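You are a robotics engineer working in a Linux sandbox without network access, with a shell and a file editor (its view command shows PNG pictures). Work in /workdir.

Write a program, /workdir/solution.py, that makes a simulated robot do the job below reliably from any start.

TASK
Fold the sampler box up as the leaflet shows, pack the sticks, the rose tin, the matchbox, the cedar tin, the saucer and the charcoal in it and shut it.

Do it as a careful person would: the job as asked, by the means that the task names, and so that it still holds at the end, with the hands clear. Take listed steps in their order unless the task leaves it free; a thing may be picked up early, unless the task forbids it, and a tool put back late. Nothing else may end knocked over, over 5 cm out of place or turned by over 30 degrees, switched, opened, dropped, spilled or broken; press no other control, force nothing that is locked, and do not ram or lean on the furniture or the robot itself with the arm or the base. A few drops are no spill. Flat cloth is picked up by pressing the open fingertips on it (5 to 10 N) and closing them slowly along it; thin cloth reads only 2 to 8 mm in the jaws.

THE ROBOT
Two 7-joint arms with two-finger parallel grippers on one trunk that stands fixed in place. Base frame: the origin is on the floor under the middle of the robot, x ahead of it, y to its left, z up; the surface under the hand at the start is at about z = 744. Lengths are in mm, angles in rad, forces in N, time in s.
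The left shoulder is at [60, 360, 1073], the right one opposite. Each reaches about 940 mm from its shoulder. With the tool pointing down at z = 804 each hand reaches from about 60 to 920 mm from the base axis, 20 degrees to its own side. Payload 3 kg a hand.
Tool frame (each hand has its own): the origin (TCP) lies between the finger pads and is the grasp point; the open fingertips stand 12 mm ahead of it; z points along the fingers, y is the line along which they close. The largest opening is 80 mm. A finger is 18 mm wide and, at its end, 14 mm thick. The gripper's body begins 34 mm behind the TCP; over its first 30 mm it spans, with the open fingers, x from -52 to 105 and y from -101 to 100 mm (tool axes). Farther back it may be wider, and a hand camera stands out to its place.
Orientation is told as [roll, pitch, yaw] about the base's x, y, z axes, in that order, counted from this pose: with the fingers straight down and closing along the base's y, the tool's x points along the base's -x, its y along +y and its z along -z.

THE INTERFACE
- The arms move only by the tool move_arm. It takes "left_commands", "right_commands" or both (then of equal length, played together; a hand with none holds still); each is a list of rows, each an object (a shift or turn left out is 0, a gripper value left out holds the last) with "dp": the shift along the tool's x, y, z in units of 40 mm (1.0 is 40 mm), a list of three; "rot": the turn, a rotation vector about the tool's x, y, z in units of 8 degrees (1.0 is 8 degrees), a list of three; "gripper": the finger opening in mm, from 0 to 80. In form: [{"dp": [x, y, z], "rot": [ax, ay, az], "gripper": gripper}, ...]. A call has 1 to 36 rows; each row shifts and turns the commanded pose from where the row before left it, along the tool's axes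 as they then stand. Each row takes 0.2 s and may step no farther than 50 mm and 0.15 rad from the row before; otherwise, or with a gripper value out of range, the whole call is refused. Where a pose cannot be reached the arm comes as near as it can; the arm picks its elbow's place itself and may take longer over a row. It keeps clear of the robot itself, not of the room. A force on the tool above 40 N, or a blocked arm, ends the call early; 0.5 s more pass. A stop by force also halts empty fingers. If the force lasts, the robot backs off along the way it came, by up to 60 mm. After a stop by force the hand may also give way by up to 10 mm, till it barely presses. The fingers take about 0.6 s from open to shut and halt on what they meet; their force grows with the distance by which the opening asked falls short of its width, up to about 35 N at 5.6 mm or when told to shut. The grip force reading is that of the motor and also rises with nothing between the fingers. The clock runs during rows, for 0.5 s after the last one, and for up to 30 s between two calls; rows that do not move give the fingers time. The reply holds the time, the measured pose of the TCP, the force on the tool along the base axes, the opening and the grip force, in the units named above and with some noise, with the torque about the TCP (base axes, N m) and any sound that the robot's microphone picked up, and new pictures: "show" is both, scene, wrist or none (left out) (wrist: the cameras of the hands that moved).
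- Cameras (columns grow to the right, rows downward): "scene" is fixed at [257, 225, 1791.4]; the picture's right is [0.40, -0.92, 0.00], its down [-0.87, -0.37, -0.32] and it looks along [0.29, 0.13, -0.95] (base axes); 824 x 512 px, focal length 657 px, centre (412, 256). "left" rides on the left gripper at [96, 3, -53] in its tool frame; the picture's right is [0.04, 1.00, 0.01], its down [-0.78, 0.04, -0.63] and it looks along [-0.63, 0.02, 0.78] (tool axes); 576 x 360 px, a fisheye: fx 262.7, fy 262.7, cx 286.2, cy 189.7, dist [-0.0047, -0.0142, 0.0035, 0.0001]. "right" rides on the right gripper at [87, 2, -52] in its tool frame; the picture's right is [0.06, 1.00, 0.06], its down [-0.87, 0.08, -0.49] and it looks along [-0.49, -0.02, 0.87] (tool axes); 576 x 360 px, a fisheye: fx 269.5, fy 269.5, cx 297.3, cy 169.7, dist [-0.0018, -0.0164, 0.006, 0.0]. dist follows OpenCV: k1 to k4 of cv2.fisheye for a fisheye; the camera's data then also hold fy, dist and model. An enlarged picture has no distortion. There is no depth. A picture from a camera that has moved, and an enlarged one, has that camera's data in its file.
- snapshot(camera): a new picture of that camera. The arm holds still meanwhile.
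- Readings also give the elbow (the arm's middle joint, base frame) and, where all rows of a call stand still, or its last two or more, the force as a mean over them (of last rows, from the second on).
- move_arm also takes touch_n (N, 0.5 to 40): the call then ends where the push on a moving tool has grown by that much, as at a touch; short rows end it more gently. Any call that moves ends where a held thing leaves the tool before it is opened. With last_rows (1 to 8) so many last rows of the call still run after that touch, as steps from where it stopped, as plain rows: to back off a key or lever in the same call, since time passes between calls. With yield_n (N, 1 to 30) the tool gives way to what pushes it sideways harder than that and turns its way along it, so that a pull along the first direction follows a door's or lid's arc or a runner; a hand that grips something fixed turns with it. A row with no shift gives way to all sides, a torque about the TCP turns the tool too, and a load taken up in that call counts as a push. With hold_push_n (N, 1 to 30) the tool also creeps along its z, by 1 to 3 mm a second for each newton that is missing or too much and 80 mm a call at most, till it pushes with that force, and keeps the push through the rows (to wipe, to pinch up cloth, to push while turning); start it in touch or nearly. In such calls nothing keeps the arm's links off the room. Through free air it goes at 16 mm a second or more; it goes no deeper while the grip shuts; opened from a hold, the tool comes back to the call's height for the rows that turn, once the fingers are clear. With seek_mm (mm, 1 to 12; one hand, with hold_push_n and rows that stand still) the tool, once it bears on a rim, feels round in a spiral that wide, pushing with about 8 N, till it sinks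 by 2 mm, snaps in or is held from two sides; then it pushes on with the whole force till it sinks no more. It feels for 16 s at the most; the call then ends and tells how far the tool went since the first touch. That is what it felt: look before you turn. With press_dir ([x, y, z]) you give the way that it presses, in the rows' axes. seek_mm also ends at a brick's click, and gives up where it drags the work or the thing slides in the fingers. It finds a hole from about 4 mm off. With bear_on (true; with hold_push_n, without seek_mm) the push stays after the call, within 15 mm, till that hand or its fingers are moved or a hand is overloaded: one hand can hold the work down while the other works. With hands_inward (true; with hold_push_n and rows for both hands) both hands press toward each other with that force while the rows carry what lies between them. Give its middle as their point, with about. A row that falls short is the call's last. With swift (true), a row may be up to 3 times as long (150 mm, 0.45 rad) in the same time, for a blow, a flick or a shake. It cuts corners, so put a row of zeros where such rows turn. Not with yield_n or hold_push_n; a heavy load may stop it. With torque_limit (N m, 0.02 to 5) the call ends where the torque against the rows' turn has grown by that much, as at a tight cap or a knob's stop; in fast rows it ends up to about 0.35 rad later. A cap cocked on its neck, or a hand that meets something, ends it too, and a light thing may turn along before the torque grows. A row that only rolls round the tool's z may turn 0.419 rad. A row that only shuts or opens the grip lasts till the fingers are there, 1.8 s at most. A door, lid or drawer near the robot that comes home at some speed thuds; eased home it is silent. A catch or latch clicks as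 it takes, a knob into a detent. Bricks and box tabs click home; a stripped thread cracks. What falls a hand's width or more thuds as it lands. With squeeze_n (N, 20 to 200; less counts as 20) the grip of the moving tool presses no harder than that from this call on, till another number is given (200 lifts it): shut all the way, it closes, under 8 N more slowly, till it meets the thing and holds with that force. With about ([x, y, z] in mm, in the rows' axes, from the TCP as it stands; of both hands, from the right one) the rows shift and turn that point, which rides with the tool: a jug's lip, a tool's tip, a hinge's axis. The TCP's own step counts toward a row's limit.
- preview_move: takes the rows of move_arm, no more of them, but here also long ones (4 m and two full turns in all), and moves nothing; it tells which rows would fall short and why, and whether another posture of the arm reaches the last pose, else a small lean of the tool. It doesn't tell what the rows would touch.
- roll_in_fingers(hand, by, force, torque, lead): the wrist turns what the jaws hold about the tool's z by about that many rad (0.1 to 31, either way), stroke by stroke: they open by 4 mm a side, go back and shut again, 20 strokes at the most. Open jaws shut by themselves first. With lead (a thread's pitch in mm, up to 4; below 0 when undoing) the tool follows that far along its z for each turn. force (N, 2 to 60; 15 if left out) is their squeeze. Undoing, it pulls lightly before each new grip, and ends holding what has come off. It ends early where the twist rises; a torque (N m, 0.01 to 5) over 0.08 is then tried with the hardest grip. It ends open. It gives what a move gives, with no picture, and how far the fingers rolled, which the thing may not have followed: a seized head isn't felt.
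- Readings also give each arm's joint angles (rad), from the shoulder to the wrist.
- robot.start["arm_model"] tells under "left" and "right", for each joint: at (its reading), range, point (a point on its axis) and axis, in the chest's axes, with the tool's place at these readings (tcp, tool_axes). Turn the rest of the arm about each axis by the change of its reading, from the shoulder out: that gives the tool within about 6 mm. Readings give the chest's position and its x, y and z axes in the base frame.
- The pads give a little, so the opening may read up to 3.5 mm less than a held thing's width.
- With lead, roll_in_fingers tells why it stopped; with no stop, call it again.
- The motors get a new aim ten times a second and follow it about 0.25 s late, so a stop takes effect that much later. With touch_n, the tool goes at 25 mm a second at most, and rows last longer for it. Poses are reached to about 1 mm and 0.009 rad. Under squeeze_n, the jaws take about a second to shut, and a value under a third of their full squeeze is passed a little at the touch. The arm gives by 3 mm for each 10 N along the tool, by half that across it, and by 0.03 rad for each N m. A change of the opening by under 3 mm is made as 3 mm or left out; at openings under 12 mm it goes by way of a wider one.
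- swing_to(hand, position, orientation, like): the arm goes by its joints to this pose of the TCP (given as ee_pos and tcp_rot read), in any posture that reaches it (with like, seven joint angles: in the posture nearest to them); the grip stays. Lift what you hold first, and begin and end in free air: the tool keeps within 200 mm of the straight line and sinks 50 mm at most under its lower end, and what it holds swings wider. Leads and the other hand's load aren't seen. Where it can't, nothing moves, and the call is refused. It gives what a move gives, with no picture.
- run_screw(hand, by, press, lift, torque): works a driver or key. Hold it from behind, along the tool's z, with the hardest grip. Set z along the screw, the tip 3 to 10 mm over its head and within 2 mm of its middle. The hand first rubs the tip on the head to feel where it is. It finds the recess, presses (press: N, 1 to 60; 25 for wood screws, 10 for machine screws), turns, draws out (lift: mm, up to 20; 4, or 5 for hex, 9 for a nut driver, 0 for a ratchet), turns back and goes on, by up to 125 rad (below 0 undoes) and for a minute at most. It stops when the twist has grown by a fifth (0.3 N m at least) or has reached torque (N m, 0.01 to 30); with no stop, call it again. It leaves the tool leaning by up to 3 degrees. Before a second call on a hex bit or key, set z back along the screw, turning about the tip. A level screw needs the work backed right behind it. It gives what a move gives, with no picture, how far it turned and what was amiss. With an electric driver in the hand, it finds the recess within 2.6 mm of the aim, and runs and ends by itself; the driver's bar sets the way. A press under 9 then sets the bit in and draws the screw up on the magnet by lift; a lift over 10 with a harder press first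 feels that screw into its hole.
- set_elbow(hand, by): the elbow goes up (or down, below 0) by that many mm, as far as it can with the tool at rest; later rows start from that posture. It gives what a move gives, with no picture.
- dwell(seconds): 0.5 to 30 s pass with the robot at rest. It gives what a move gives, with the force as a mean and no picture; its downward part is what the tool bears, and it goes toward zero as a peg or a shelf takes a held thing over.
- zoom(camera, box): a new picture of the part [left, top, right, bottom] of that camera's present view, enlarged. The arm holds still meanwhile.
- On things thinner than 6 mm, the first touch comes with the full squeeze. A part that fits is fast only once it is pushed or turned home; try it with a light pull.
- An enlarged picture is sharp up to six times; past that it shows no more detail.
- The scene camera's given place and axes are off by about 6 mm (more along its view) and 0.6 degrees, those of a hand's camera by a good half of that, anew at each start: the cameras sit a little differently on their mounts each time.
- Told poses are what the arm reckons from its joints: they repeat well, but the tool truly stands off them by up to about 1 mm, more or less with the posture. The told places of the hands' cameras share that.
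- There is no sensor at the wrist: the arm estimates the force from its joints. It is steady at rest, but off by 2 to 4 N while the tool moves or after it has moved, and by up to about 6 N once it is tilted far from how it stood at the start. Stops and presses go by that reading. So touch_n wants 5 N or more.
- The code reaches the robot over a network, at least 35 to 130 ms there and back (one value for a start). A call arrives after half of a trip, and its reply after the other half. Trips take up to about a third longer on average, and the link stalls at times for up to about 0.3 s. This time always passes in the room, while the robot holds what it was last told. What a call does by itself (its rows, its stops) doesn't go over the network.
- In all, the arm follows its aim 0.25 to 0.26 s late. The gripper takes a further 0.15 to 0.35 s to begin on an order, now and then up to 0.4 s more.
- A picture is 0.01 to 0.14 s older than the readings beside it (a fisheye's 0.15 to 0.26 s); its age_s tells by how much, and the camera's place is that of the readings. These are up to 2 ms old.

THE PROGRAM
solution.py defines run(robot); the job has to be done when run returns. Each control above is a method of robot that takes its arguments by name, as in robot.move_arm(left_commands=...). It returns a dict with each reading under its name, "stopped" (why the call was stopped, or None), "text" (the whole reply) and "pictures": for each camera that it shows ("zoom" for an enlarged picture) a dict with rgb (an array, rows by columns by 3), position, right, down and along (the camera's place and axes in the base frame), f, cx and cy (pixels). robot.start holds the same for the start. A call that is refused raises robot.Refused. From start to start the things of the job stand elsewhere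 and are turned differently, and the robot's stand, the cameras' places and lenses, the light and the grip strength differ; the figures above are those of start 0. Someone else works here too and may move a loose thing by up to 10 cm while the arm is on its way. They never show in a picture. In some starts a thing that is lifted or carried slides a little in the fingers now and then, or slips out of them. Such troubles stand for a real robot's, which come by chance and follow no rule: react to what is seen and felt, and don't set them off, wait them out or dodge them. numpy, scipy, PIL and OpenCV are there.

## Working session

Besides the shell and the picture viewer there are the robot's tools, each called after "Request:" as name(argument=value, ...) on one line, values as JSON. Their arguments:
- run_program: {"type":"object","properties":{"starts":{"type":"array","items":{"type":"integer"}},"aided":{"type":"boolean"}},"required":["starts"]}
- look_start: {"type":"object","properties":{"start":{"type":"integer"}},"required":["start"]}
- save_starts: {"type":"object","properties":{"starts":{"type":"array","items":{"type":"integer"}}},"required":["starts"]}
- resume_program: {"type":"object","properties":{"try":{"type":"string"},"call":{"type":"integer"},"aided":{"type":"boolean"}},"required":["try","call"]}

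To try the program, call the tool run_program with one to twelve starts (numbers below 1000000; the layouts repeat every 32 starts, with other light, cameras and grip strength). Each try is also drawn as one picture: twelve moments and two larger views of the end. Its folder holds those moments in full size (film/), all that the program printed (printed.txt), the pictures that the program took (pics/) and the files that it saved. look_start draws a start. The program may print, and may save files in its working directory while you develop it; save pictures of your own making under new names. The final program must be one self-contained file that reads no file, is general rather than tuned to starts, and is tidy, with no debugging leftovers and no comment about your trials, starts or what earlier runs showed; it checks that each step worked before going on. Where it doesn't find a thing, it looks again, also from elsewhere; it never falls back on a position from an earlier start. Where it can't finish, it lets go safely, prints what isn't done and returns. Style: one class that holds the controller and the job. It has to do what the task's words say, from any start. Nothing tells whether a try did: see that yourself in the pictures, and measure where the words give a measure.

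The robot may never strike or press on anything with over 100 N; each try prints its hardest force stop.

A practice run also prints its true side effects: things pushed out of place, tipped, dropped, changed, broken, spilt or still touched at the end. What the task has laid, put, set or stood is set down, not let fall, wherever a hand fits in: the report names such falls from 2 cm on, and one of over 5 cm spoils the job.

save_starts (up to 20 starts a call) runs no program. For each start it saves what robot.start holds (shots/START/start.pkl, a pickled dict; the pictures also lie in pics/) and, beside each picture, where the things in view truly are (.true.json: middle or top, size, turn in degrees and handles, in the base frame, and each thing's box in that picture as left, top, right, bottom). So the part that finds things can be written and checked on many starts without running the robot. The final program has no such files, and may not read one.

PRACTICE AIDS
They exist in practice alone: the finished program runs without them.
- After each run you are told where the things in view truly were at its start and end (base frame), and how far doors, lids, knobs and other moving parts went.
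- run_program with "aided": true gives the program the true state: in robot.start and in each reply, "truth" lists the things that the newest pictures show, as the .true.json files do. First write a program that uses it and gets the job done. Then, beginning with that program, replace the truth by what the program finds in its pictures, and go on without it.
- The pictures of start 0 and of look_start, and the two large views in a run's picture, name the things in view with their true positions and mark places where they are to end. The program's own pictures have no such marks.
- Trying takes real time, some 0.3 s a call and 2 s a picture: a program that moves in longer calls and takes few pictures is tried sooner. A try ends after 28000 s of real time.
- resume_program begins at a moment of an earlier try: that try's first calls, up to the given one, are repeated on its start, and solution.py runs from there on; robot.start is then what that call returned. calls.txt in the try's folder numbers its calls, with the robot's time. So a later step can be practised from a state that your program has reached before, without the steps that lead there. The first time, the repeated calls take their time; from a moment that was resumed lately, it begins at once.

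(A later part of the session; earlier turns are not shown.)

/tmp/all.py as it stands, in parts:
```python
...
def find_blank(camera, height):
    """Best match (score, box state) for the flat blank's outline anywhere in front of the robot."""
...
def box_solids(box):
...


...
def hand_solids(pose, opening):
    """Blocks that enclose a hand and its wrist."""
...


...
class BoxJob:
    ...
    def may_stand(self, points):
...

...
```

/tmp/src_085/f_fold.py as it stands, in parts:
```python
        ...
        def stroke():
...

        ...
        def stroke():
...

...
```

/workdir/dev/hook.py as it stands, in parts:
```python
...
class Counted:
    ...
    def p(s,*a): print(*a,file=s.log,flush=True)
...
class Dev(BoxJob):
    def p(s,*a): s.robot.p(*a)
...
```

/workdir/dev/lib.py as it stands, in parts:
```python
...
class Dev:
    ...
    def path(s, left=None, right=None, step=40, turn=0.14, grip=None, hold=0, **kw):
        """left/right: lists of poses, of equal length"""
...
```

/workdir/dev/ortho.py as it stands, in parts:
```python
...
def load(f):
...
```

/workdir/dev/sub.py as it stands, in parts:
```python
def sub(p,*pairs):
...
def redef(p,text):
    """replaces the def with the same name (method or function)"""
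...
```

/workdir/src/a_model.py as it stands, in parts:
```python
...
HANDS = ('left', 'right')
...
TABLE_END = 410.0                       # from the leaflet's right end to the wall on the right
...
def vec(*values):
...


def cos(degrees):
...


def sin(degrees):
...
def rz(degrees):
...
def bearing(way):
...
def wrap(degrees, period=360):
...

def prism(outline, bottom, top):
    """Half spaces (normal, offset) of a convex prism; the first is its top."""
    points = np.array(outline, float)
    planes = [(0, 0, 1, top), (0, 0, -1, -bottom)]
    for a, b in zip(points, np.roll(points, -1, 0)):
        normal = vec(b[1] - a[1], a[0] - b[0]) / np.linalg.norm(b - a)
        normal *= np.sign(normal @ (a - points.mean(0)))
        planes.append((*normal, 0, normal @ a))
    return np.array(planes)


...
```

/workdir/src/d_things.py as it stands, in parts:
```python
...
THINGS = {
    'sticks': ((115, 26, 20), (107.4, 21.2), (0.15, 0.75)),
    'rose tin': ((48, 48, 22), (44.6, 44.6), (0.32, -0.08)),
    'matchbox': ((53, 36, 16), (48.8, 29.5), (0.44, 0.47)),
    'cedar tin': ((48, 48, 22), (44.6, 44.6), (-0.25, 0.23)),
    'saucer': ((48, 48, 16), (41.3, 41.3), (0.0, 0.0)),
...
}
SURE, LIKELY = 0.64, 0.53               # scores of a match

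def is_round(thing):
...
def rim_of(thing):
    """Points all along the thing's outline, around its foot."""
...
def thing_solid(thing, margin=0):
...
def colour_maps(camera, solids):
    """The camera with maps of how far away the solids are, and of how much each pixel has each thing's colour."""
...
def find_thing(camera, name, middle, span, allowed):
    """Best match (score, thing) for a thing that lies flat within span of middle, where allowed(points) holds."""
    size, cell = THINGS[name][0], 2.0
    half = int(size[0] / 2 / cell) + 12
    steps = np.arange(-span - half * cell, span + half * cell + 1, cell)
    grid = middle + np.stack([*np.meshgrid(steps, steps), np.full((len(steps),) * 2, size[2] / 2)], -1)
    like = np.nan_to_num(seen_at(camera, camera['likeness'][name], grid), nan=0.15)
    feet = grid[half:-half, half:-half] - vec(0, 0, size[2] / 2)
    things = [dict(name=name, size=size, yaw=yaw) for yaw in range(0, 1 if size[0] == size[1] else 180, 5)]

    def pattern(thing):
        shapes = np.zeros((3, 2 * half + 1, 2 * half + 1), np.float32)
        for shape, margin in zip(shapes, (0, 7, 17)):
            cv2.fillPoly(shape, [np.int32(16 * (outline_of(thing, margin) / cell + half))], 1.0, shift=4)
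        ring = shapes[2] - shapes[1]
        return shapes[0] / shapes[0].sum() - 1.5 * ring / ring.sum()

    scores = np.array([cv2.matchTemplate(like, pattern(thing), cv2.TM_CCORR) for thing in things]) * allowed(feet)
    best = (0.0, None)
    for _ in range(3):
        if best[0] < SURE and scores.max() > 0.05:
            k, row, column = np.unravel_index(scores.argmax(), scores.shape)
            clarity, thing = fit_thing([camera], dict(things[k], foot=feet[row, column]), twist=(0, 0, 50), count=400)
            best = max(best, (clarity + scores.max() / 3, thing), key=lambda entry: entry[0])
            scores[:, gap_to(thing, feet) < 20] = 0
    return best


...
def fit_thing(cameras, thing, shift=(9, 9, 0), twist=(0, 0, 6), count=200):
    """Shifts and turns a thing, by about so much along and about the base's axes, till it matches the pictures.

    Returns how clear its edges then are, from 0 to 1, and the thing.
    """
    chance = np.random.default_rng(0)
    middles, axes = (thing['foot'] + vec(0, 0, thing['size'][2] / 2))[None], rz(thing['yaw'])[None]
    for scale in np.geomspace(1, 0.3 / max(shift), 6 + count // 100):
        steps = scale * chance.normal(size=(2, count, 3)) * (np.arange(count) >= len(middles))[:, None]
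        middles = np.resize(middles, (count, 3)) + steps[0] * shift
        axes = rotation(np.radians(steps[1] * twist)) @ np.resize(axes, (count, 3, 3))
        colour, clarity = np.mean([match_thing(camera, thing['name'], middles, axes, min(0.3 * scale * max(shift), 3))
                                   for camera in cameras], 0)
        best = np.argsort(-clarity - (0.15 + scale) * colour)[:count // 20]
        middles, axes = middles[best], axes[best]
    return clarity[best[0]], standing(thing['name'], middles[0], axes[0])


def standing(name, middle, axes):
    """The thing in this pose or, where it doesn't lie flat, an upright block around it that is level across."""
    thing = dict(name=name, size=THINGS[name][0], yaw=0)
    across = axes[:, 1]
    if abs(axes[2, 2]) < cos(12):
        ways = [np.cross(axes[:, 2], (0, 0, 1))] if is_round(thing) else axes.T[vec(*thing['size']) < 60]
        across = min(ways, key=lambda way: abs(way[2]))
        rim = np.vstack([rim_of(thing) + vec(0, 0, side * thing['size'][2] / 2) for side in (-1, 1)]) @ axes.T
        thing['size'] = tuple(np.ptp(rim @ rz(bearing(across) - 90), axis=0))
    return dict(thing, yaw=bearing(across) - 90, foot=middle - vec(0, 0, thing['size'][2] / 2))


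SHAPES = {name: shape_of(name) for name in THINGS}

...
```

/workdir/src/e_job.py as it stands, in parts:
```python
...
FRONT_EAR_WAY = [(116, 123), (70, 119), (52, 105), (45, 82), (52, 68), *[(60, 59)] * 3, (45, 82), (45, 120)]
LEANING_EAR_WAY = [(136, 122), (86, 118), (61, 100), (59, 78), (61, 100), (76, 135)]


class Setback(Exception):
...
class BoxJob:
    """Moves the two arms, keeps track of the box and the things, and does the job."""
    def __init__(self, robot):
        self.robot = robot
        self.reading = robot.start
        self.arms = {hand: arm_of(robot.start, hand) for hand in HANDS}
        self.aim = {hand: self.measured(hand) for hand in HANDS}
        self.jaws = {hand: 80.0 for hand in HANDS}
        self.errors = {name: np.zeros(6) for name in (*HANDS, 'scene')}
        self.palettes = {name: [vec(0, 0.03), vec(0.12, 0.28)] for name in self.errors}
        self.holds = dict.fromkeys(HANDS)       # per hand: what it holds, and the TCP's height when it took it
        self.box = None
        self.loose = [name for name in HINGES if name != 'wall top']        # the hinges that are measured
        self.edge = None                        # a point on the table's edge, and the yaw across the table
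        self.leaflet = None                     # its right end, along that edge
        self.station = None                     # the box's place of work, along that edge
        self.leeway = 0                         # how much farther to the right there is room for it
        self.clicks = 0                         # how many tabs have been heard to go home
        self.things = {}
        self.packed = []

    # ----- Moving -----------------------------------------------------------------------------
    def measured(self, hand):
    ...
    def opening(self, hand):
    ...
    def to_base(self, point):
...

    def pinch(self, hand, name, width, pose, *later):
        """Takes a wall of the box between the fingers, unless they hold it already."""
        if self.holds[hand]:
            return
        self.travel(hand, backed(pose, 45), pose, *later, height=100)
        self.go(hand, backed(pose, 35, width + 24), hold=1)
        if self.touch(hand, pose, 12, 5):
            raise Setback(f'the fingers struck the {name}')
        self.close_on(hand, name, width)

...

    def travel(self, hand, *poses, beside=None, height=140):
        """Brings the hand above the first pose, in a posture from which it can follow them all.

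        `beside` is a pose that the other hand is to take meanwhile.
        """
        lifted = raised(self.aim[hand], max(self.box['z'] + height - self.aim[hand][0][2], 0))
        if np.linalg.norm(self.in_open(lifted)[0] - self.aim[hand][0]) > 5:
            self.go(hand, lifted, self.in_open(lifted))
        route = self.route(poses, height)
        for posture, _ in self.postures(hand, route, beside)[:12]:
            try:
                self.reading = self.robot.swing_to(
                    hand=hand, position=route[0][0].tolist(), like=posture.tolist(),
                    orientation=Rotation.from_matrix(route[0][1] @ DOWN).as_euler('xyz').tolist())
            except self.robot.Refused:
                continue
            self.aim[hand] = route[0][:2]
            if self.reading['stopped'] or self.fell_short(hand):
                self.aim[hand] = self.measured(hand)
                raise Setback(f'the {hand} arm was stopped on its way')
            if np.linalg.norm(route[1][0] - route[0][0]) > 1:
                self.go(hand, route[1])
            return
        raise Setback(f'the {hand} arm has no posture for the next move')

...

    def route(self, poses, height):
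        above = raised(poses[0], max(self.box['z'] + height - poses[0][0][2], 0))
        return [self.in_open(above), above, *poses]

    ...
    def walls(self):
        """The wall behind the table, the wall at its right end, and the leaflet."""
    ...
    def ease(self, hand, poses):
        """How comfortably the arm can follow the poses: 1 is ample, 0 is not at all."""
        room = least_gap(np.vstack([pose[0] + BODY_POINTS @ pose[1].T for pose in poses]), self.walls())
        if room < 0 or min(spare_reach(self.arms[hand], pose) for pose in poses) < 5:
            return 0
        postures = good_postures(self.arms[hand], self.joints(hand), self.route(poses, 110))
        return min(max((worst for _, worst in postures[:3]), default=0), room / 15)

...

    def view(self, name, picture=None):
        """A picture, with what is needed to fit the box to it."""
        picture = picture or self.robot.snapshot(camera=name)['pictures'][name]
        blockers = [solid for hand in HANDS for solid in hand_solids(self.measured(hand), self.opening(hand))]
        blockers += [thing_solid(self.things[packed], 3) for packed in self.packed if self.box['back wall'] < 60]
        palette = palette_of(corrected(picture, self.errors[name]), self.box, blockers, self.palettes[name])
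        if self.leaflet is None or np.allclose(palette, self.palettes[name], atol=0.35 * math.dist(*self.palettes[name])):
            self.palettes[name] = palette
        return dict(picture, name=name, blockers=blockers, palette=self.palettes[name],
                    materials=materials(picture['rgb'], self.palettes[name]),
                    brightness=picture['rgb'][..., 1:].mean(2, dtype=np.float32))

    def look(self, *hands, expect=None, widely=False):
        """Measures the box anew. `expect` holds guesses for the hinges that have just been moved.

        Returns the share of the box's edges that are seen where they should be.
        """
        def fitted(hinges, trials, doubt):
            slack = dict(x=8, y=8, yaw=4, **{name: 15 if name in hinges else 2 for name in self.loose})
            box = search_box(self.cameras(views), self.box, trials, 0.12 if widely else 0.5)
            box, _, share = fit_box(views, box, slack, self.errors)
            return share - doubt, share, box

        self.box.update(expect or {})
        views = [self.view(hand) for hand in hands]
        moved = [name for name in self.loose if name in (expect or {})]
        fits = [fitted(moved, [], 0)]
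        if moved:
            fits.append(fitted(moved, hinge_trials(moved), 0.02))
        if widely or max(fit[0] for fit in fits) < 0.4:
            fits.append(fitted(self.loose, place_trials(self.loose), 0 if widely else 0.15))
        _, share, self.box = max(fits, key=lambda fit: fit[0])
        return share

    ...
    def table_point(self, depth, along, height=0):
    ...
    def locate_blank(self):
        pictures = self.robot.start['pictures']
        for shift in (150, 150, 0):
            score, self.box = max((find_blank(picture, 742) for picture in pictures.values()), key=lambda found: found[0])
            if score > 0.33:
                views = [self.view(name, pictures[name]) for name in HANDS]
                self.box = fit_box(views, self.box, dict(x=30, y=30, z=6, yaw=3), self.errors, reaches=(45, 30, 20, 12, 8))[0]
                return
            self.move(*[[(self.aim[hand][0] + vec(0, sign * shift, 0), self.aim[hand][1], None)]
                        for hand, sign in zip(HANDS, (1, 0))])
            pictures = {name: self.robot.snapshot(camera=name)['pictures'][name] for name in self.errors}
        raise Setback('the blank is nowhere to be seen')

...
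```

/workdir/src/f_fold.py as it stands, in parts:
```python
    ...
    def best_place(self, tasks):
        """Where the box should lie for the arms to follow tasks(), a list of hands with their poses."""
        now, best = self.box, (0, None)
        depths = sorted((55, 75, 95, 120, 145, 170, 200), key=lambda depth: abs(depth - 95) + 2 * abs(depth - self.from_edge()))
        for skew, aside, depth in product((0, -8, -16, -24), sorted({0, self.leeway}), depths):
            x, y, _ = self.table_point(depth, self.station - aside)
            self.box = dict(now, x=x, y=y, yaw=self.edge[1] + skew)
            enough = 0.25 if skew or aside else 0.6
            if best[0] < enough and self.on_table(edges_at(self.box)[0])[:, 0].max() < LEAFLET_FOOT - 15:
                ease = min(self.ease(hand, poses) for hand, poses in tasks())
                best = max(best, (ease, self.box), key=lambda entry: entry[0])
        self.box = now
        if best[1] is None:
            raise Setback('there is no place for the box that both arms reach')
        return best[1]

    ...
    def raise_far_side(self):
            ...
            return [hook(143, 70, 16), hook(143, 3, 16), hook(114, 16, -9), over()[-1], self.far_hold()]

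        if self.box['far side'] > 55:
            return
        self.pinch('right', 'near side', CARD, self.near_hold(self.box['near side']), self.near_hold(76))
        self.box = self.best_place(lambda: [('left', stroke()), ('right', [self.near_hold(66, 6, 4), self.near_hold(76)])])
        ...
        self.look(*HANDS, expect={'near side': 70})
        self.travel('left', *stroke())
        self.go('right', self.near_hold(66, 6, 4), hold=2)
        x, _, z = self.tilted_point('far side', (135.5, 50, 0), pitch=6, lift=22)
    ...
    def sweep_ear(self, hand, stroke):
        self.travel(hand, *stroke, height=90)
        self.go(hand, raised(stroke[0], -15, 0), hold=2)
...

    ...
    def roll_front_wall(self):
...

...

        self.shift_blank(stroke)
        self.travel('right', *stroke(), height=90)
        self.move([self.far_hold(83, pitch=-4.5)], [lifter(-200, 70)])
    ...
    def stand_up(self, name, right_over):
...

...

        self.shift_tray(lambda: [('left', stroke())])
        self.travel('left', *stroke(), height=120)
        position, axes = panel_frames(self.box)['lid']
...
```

```bash
cd /workdir && dev/py <<'EOF'
from sub import *
sub('src/d_things.py',
"SURE, LIKELY = 0.64, 0.53               # scores of a match","SURE, LIKELY = 0.70, 0.55               # scores of a match",
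"clarity, thing = fit_thing([camera], dict(things[k], foot=feet[row, column]), twist=(0, 0, 50), count=400)\n            best = max(best, (clarity + scores.max() / 3, thing), key=lambda entry: entry[0])",
"score, thing = fit_thing([camera], dict(things[k], foot=feet[row, column]), twist=(0, 0, 50), count=400)\n            best = best_of(best, (score - 0.1 + scores.max() / 6, thing))",
"    Returns how clear its edges then are, from 0 to 1, and the thing.","    Returns the match's score and the thing.",
"    middles, axes = (thing['foot'] + vec(0, 0, thing['size'][2] / 2))[None], rz(thing['yaw'])[None]\n",
"    middles = (thing['foot'] + vec(0, 0, thing['size'][2] / 2))[None]\n    axes = (rz(thing['yaw']) @ thing.get('tilt', np.eye(3)))[None]\n",
"    return clarity[best[0]], standing(","    return 0.1 + (clarity + colour / 6)[best[0]], standing(")
redef('src/d_things.py','''
def standing(name, middle, axes):
    """The thing in this pose or, where it doesn't lie flat, an upright block around it that is level across."""
    thing = dict(name=name, size=THINGS[name][0], yaw=0)
    yaw = bearing(axes[:, 0])
    if abs(axes[2, 2]) < cos(12):
        ways = [np.cross(axes[:, 2], (0, 0, 1))] if is_round(thing) else axes.T[vec(*thing['size']) < 60][::-1]
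        yaw = bearing(min(ways, key=lambda way: max(abs(way[2]), 0.2))) - 90
        tilt = rz(-yaw) @ axes
        rim = np.vstack([rim_of(thing) + vec(0, 0, side * thing['size'][2] / 2) for side in (-1, 1)])
        thing.update(size=tuple(np.ptp(rim @ tilt.T, axis=0)), tilt=tilt, aslant=abs(axes[2]).max() < cos(12))
    return dict(thing, yaw=yaw, foot=middle - vec(0, 0, thing['size'][2] / 2))
''')
sub('src/a_model.py',"def prism(outline, bottom, top):","def best_of(*entries):\n    return max(entries, key=lambda entry: entry[0])\n\n\ndef prism(outline, bottom, top):")
sub('src/f_fold.py',"best = max(best, (ease, self.box), key=lambda entry: entry[0])","best = best_of(best, (ease, self.box))",
"self.travel(hand, *stroke, height=90)","self.travel(hand, *stroke)","self.travel('right', *stroke(), height=90)","self.travel('right', *stroke())","self.travel('left', *stroke(), height=120)","self.travel('left', *stroke())")
sub('src/e_job.py',
"        self.things = {}\n        self.packed = []\n","        self.things = {}                        # those still to be packed, where they were last seen\n        self.astray = {}                        # those to be looked for where they left the hand\n        self.packed = {}                        # those in their places, in the box frame\n",
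"pose, *later, height=100)","pose, *later)",
"beside=None, height=140)","beside=None, height=SWING_HEIGHT)",
"def route(self, poses, height):","def route(self, poses, height=SWING_HEIGHT):",
"self.route(poses, 110))","self.route(poses))",
"LEANING_EAR_WAY = [(136, 122), (86, 118), (61, 100), (59, 78), (61, 100), (76, 135)]\n","LEANING_EAR_WAY = [(136, 122), (86, 118), (61, 100), (59, 78), (61, 100), (76, 135)]\nSWING_HEIGHT = 160                      # a swinging hand may sink by 50 mm and must still clear the box\n",
"""        blockers = [solid for hand in HANDS for solid in hand_solids(self.measured(hand), self.opening(hand))]
        blockers += [thing_solid(self.things[packed], 3) for packed in self.packed if self.box['back wall'] < 60]
""","""        blockers = self.hands_now() + [thing_solid(thing, 3) for thing in self.contents() if self.box['back wall'] < 60]
""",
"""    def view(self, name, picture=None):""",'''    def hands_now(self):
        return [solid for hand in HANDS for solid in hand_solids(self.measured(hand), self.opening(hand))]

    def contents(self):
        return [dict(thing, foot=self.to_base(thing['foot']), yaw=thing['yaw'] + self.box['yaw']) for thing in self.packed.values()]

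    def view(self, name, picture=None):''',
"_, share, self.box = max(fits, key=lambda fit: fit[0])","_, share, self.box = best_of(*fits)",
"if widely or max(fit[0] for fit in fits) < 0.4:","if widely or best_of(*fits)[0] < 0.4:",
"score, self.box = max((find_blank(picture, 742) for picture in pictures.values()), key=lambda found: found[0])","score, self.box = best_of(*[find_blank(picture, 742) for picture in pictures.values()])",
)
EOF
cat > dev/t_th2.py <<'EOF'
from load import *
def one(f):
    d=pickle.load(open(f,'rb')); kind=f.split('/')[-1][:-7]; c=d['view']; o=[]
    S=pickle.load(open(os.path.dirname(f)+'/states.pkl','rb')); j=BoxJob.__new__(BoxJob); j.__dict__.update(pickle.loads(list(S.values())[-1])['job']); c=colour_maps(c,c['blockers'][:10]+box_solids(d['box'])+j.walls())
    for n in [d['thing']['name']] if kind in ('at','held') else THINGS:
        T=d['truth'].get(n)
        if not T: continue
        t0=time.time(); p=vec(*T['centre']); fs=0
        if kind in ('packed','held','at'):
            t=d['things'].get(n) if kind=='packed' else d['thing'] if kind=='held' else d['seen']
            if not t or kind=='packed' and np.linalg.norm(t['foot'][:2]-(d['box']['x'],d['box']['y']))>90: continue
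            a=hash(f+n)%360; fs,t2=fit_thing([c],dict(t,foot=t['foot']+(40+a/6)*vec(cos(a),sin(a),0))); fs*=np.linalg.norm(t2['foot'][:2]-p[:2])>8
            sc,t=fit_thing([c],t)
        else:
            if np.linalg.norm(p[:2]-(d['box']['x'],d['box']['y']))<90: continue
            m=j.table_point(260,(j.leaflet-TABLE_END+j.station-150)/2+100)
            sc,t=find_thing(c,n,m,400,j.may_stand); fs=find_thing(c,n,m,400,lambda q:j.may_stand(q)&(np.linalg.norm(q-p,axis=-1)>90))[0]
            if sc<LIKELY: o.append((kind,n,sc,fs,99,0,0,f)); continue
        o.append((kind,n,sc,fs,np.linalg.norm(t['foot'][:2]-T['centre'][:2]),0 if is_round(t) else abs(wrap(t['yaw']-T['yaw'],180)),time.time()-t0,f))
    return o
if __name__=='__main__':
    from multiprocessing import Pool
    K=os.environ.get('K','spot at packed held').split()
    R=sum(Pool(2).map(one,[f for a in sys.argv[1:] for k in K for f in sorted(glob.glob('/workdir/runs/%s/%s*.pkl'%(a,k)))]),[])
    for kind in K:
        for n in THINGS:
            A=np.array([r[2:7] for r in R if r[:2]==(kind,n) and r[4]<8])
            if len(A): print(kind,n[:3],len(A),'score %.2f/%.2f false %.2f err %.1f/%.1f/%.1f yaw %.1f t %.2f'%(A[:,0].min(),np.median(A[:,0]),A[:,1].max(),*np.percentile(A[:,2],(50,90,100)),A[:,3].max(),A[:,4].mean()))
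    for r in R:
        if r[4]>(6 if r[0]=='spot' else 4): print(r[0],r[1],'%.2f %.2f %.1f'%r[2:5],r[7][14:])
EOF
cd dev && time OMP_NUM_THREADS=1 python3 t_th2.py '082*' '081*' | head -70
```

```text
spot sti 36 score 0.69/0.84 false 0.63 err 1.1/2.4/2.8 yaw 2.2 t 1.30
spot ros 36 score 0.67/0.79 false 0.51 err 0.9/2.0/2.5 yaw 0.0 t 0.48
spot mat 31 score 0.72/0.79 false 0.59 err 1.8/2.5/4.1 yaw 2.1 t 0.62
spot ced 35 score 0.65/0.78 false 0.51 err 1.4/2.4/3.1 yaw 0.0 t 0.34
spot sau 15 score 0.66/0.74 false 0.67 err 1.2/2.0/2.2 yaw 0.0 t 0.60
spot cha 36 score 0.78/0.87 false 0.58 err 1.3/2.4/2.9 yaw 3.8 t 0.68
at sti 16 score 0.75/0.85 false 0.76 err 0.8/1.3/2.0 yaw 0.8 t 0.24
at ros 31 score 0.61/0.71 false 0.66 err 0.6/1.4/1.8 yaw 0.0 t 0.14
at mat 12 score 0.69/0.76 false 0.51 err 1.4/1.8/2.2 yaw 1.2 t 0.15
at ced 19 score 0.69/0.77 false 0.52 err 0.6/1.3/2.0 yaw 0.0 t 0.14
at sau 16 score 0.65/0.68 false 0.52 err 0.8/1.2/1.5 yaw 0.0 t 0.13
at cha 22 score 0.80/0.83 false 0.54 err 1.0/1.8/2.3 yaw 1.0 t 0.14
packed sti 62 score 0.71/0.84 false 0.81 err 0.8/3.7/7.1 yaw 2.4 t 0.23
packed ros 50 score 0.59/0.75 false 0.64 err 0.7/1.1/1.5 yaw 0.0 t 0.13
packed mat 40 score 0.73/0.79 false 0.61 err 1.2/1.7/2.5 yaw 2.3 t 0.14
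packed ced 30 score 0.67/0.75 false 0.71 err 1.4/2.1/2.4 yaw 0.0 t 0.13
packed sau 20 score 0.62/0.66 false 0.62 err 0.6/1.4/3.3 yaw 0.0 t 0.12
packed cha 10 score 0.74/0.79 false 0.71 err 1.4/1.6/1.9 yaw 1.6 t 0.14
held sti 30 score 0.63/0.74 false 0.72 err 0.9/1.4/1.7 yaw 1.1 t 0.25
held ros 26 score 0.56/0.65 false 0.56 err 1.5/1.9/2.1 yaw 0.0 t 0.14
held mat 24 score 0.62/0.73 false 0.64 err 1.0/1.6/1.9 yaw 1.0 t 0.15
held ced 35 score 0.64/0.71 false 0.63 err 1.5/2.2/2.7 yaw 0.0 t 0.14
held sau 32 score 0.47/0.52 false 0.52 err 1.3/2.4/2.6 yaw 0.0 t 0.13
held cha 38 score 0.55/0.75 false 0.63 err 1.0/2.7/7.3 yaw 89.7 t 0.14
spot saucer 0.00 0.00 99.0 082_start0/spot030.pkl
spot saucer 0.00 0.00 99.0 082_start11/spot033.pkl
spot saucer 0.00 0.00 99.0 082_start11/spot355.pkl
spot saucer 0.00 0.00 99.0 082_start12/spot033.pkl
spot saucer 0.00 0.00 99.0 082_start12/spot296.pkl
spot saucer 0.00 0.00 99.0 082_start15/spot033.pkl
spot saucer 0.64 0.64 270.2 082_start2/spot036.pkl
spot saucer 0.00 0.00 99.0 082_start22/spot033.pkl
spot matchbox 0.49 0.49 99.0 082_start4/spot033.pkl
spot saucer 0.00 0.00 99.0 082_start4/spot033.pkl
spot matchbox 0.56 0.56 381.1 082_start4/spot331.pkl
spot matchbox 0.32 0.32 99.0 082_start5/spot372.pkl
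spot cedar tin 0.52 0.52 99.0 082_start5/spot372.pkl
spot saucer 0.40 0.40 99.0 082_start5/spot372.pkl
spot charcoal 0.54 0.54 99.0 082_start5/spot372.pkl
spot matchbox 0.39 0.39 99.0 082_start5/spot399.pkl
spot cedar tin 0.51 0.51 99.0 082_start5/spot399.pkl
spot saucer 0.40 0.40 99.0 082_start5/spot399.pkl
spot charcoal 0.54 0.54 99.0 082_start5/spot399.pkl
spot matchbox 0.36 0.36 99.0 082_start5/spot426.pkl
spot cedar tin 0.53 0.53 99.0 082_start5/spot426.pkl
spot saucer 0.40 0.40 99.0 082_start5/spot426.pkl
spot charcoal 0.54 0.54 99.0 082_start5/spot426.pkl
spot saucer 0.68 0.68 201.0 082_start7/spot033.pkl
spot saucer 0.00 0.00 99.0 082_start9/spot033.pkl
at charcoal 0.58 0.53 13.7 082_start2/at424.pkl
at charcoal 0.56 0.57 11.6 082_start2/at429.pkl
at charcoal 0.55 0.55 14.7 082_start2/at450.pkl
at charcoal 0.53 0.53 11.4 082_start2/at468.pkl
packed sticks 0.86 0.61 4.2 082_start10/packed446.pkl
packed sticks 0.81 0.00 6.9 082_start12/packed401.pkl
packed sticks 0.88 0.66 12.0 082_start6/packed396.pkl
held charcoal 0.60 0.56 4.3 082_start2/held456.pkl
held charcoal 0.55 0.39 7.3 082_start2/held458.pkl
spot saucer 0.00 0.00 99.0 081_start1/spot033.pkl
spot saucer 0.00 0.00 99.0 081_start1/spot310.pkl
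spot saucer 0.00 0.00 99.0 081_start14/spot033.pkl
spot saucer 0.00 0.00 99.0 081_start14/spot310.pkl
spot saucer 0.00 0.00 99.0 081_start22/spot033.pkl
spot saucer 0.00 0.00 99.0 081_start22/spot058.pkl
spot saucer 0.00 0.00 99.0 081_start8/spot033.pkl
spot saucer 0.00 0.00 99.0 081_start8/spot057.pkl
spot saucer 0.00 0.00 99.0 081_start8/spot331.pkl
packed sticks 0.80 0.00 4.3 081_start1/packed434.pkl
packed sticks 0.84 0.75 7.1 081_start13/packed479.pkl
packed sticks 0.89 0.72 4.9 081_start8/packed437.pkl
real	2m7.791s
user	4m6.175s
sys	0m2.540s
```

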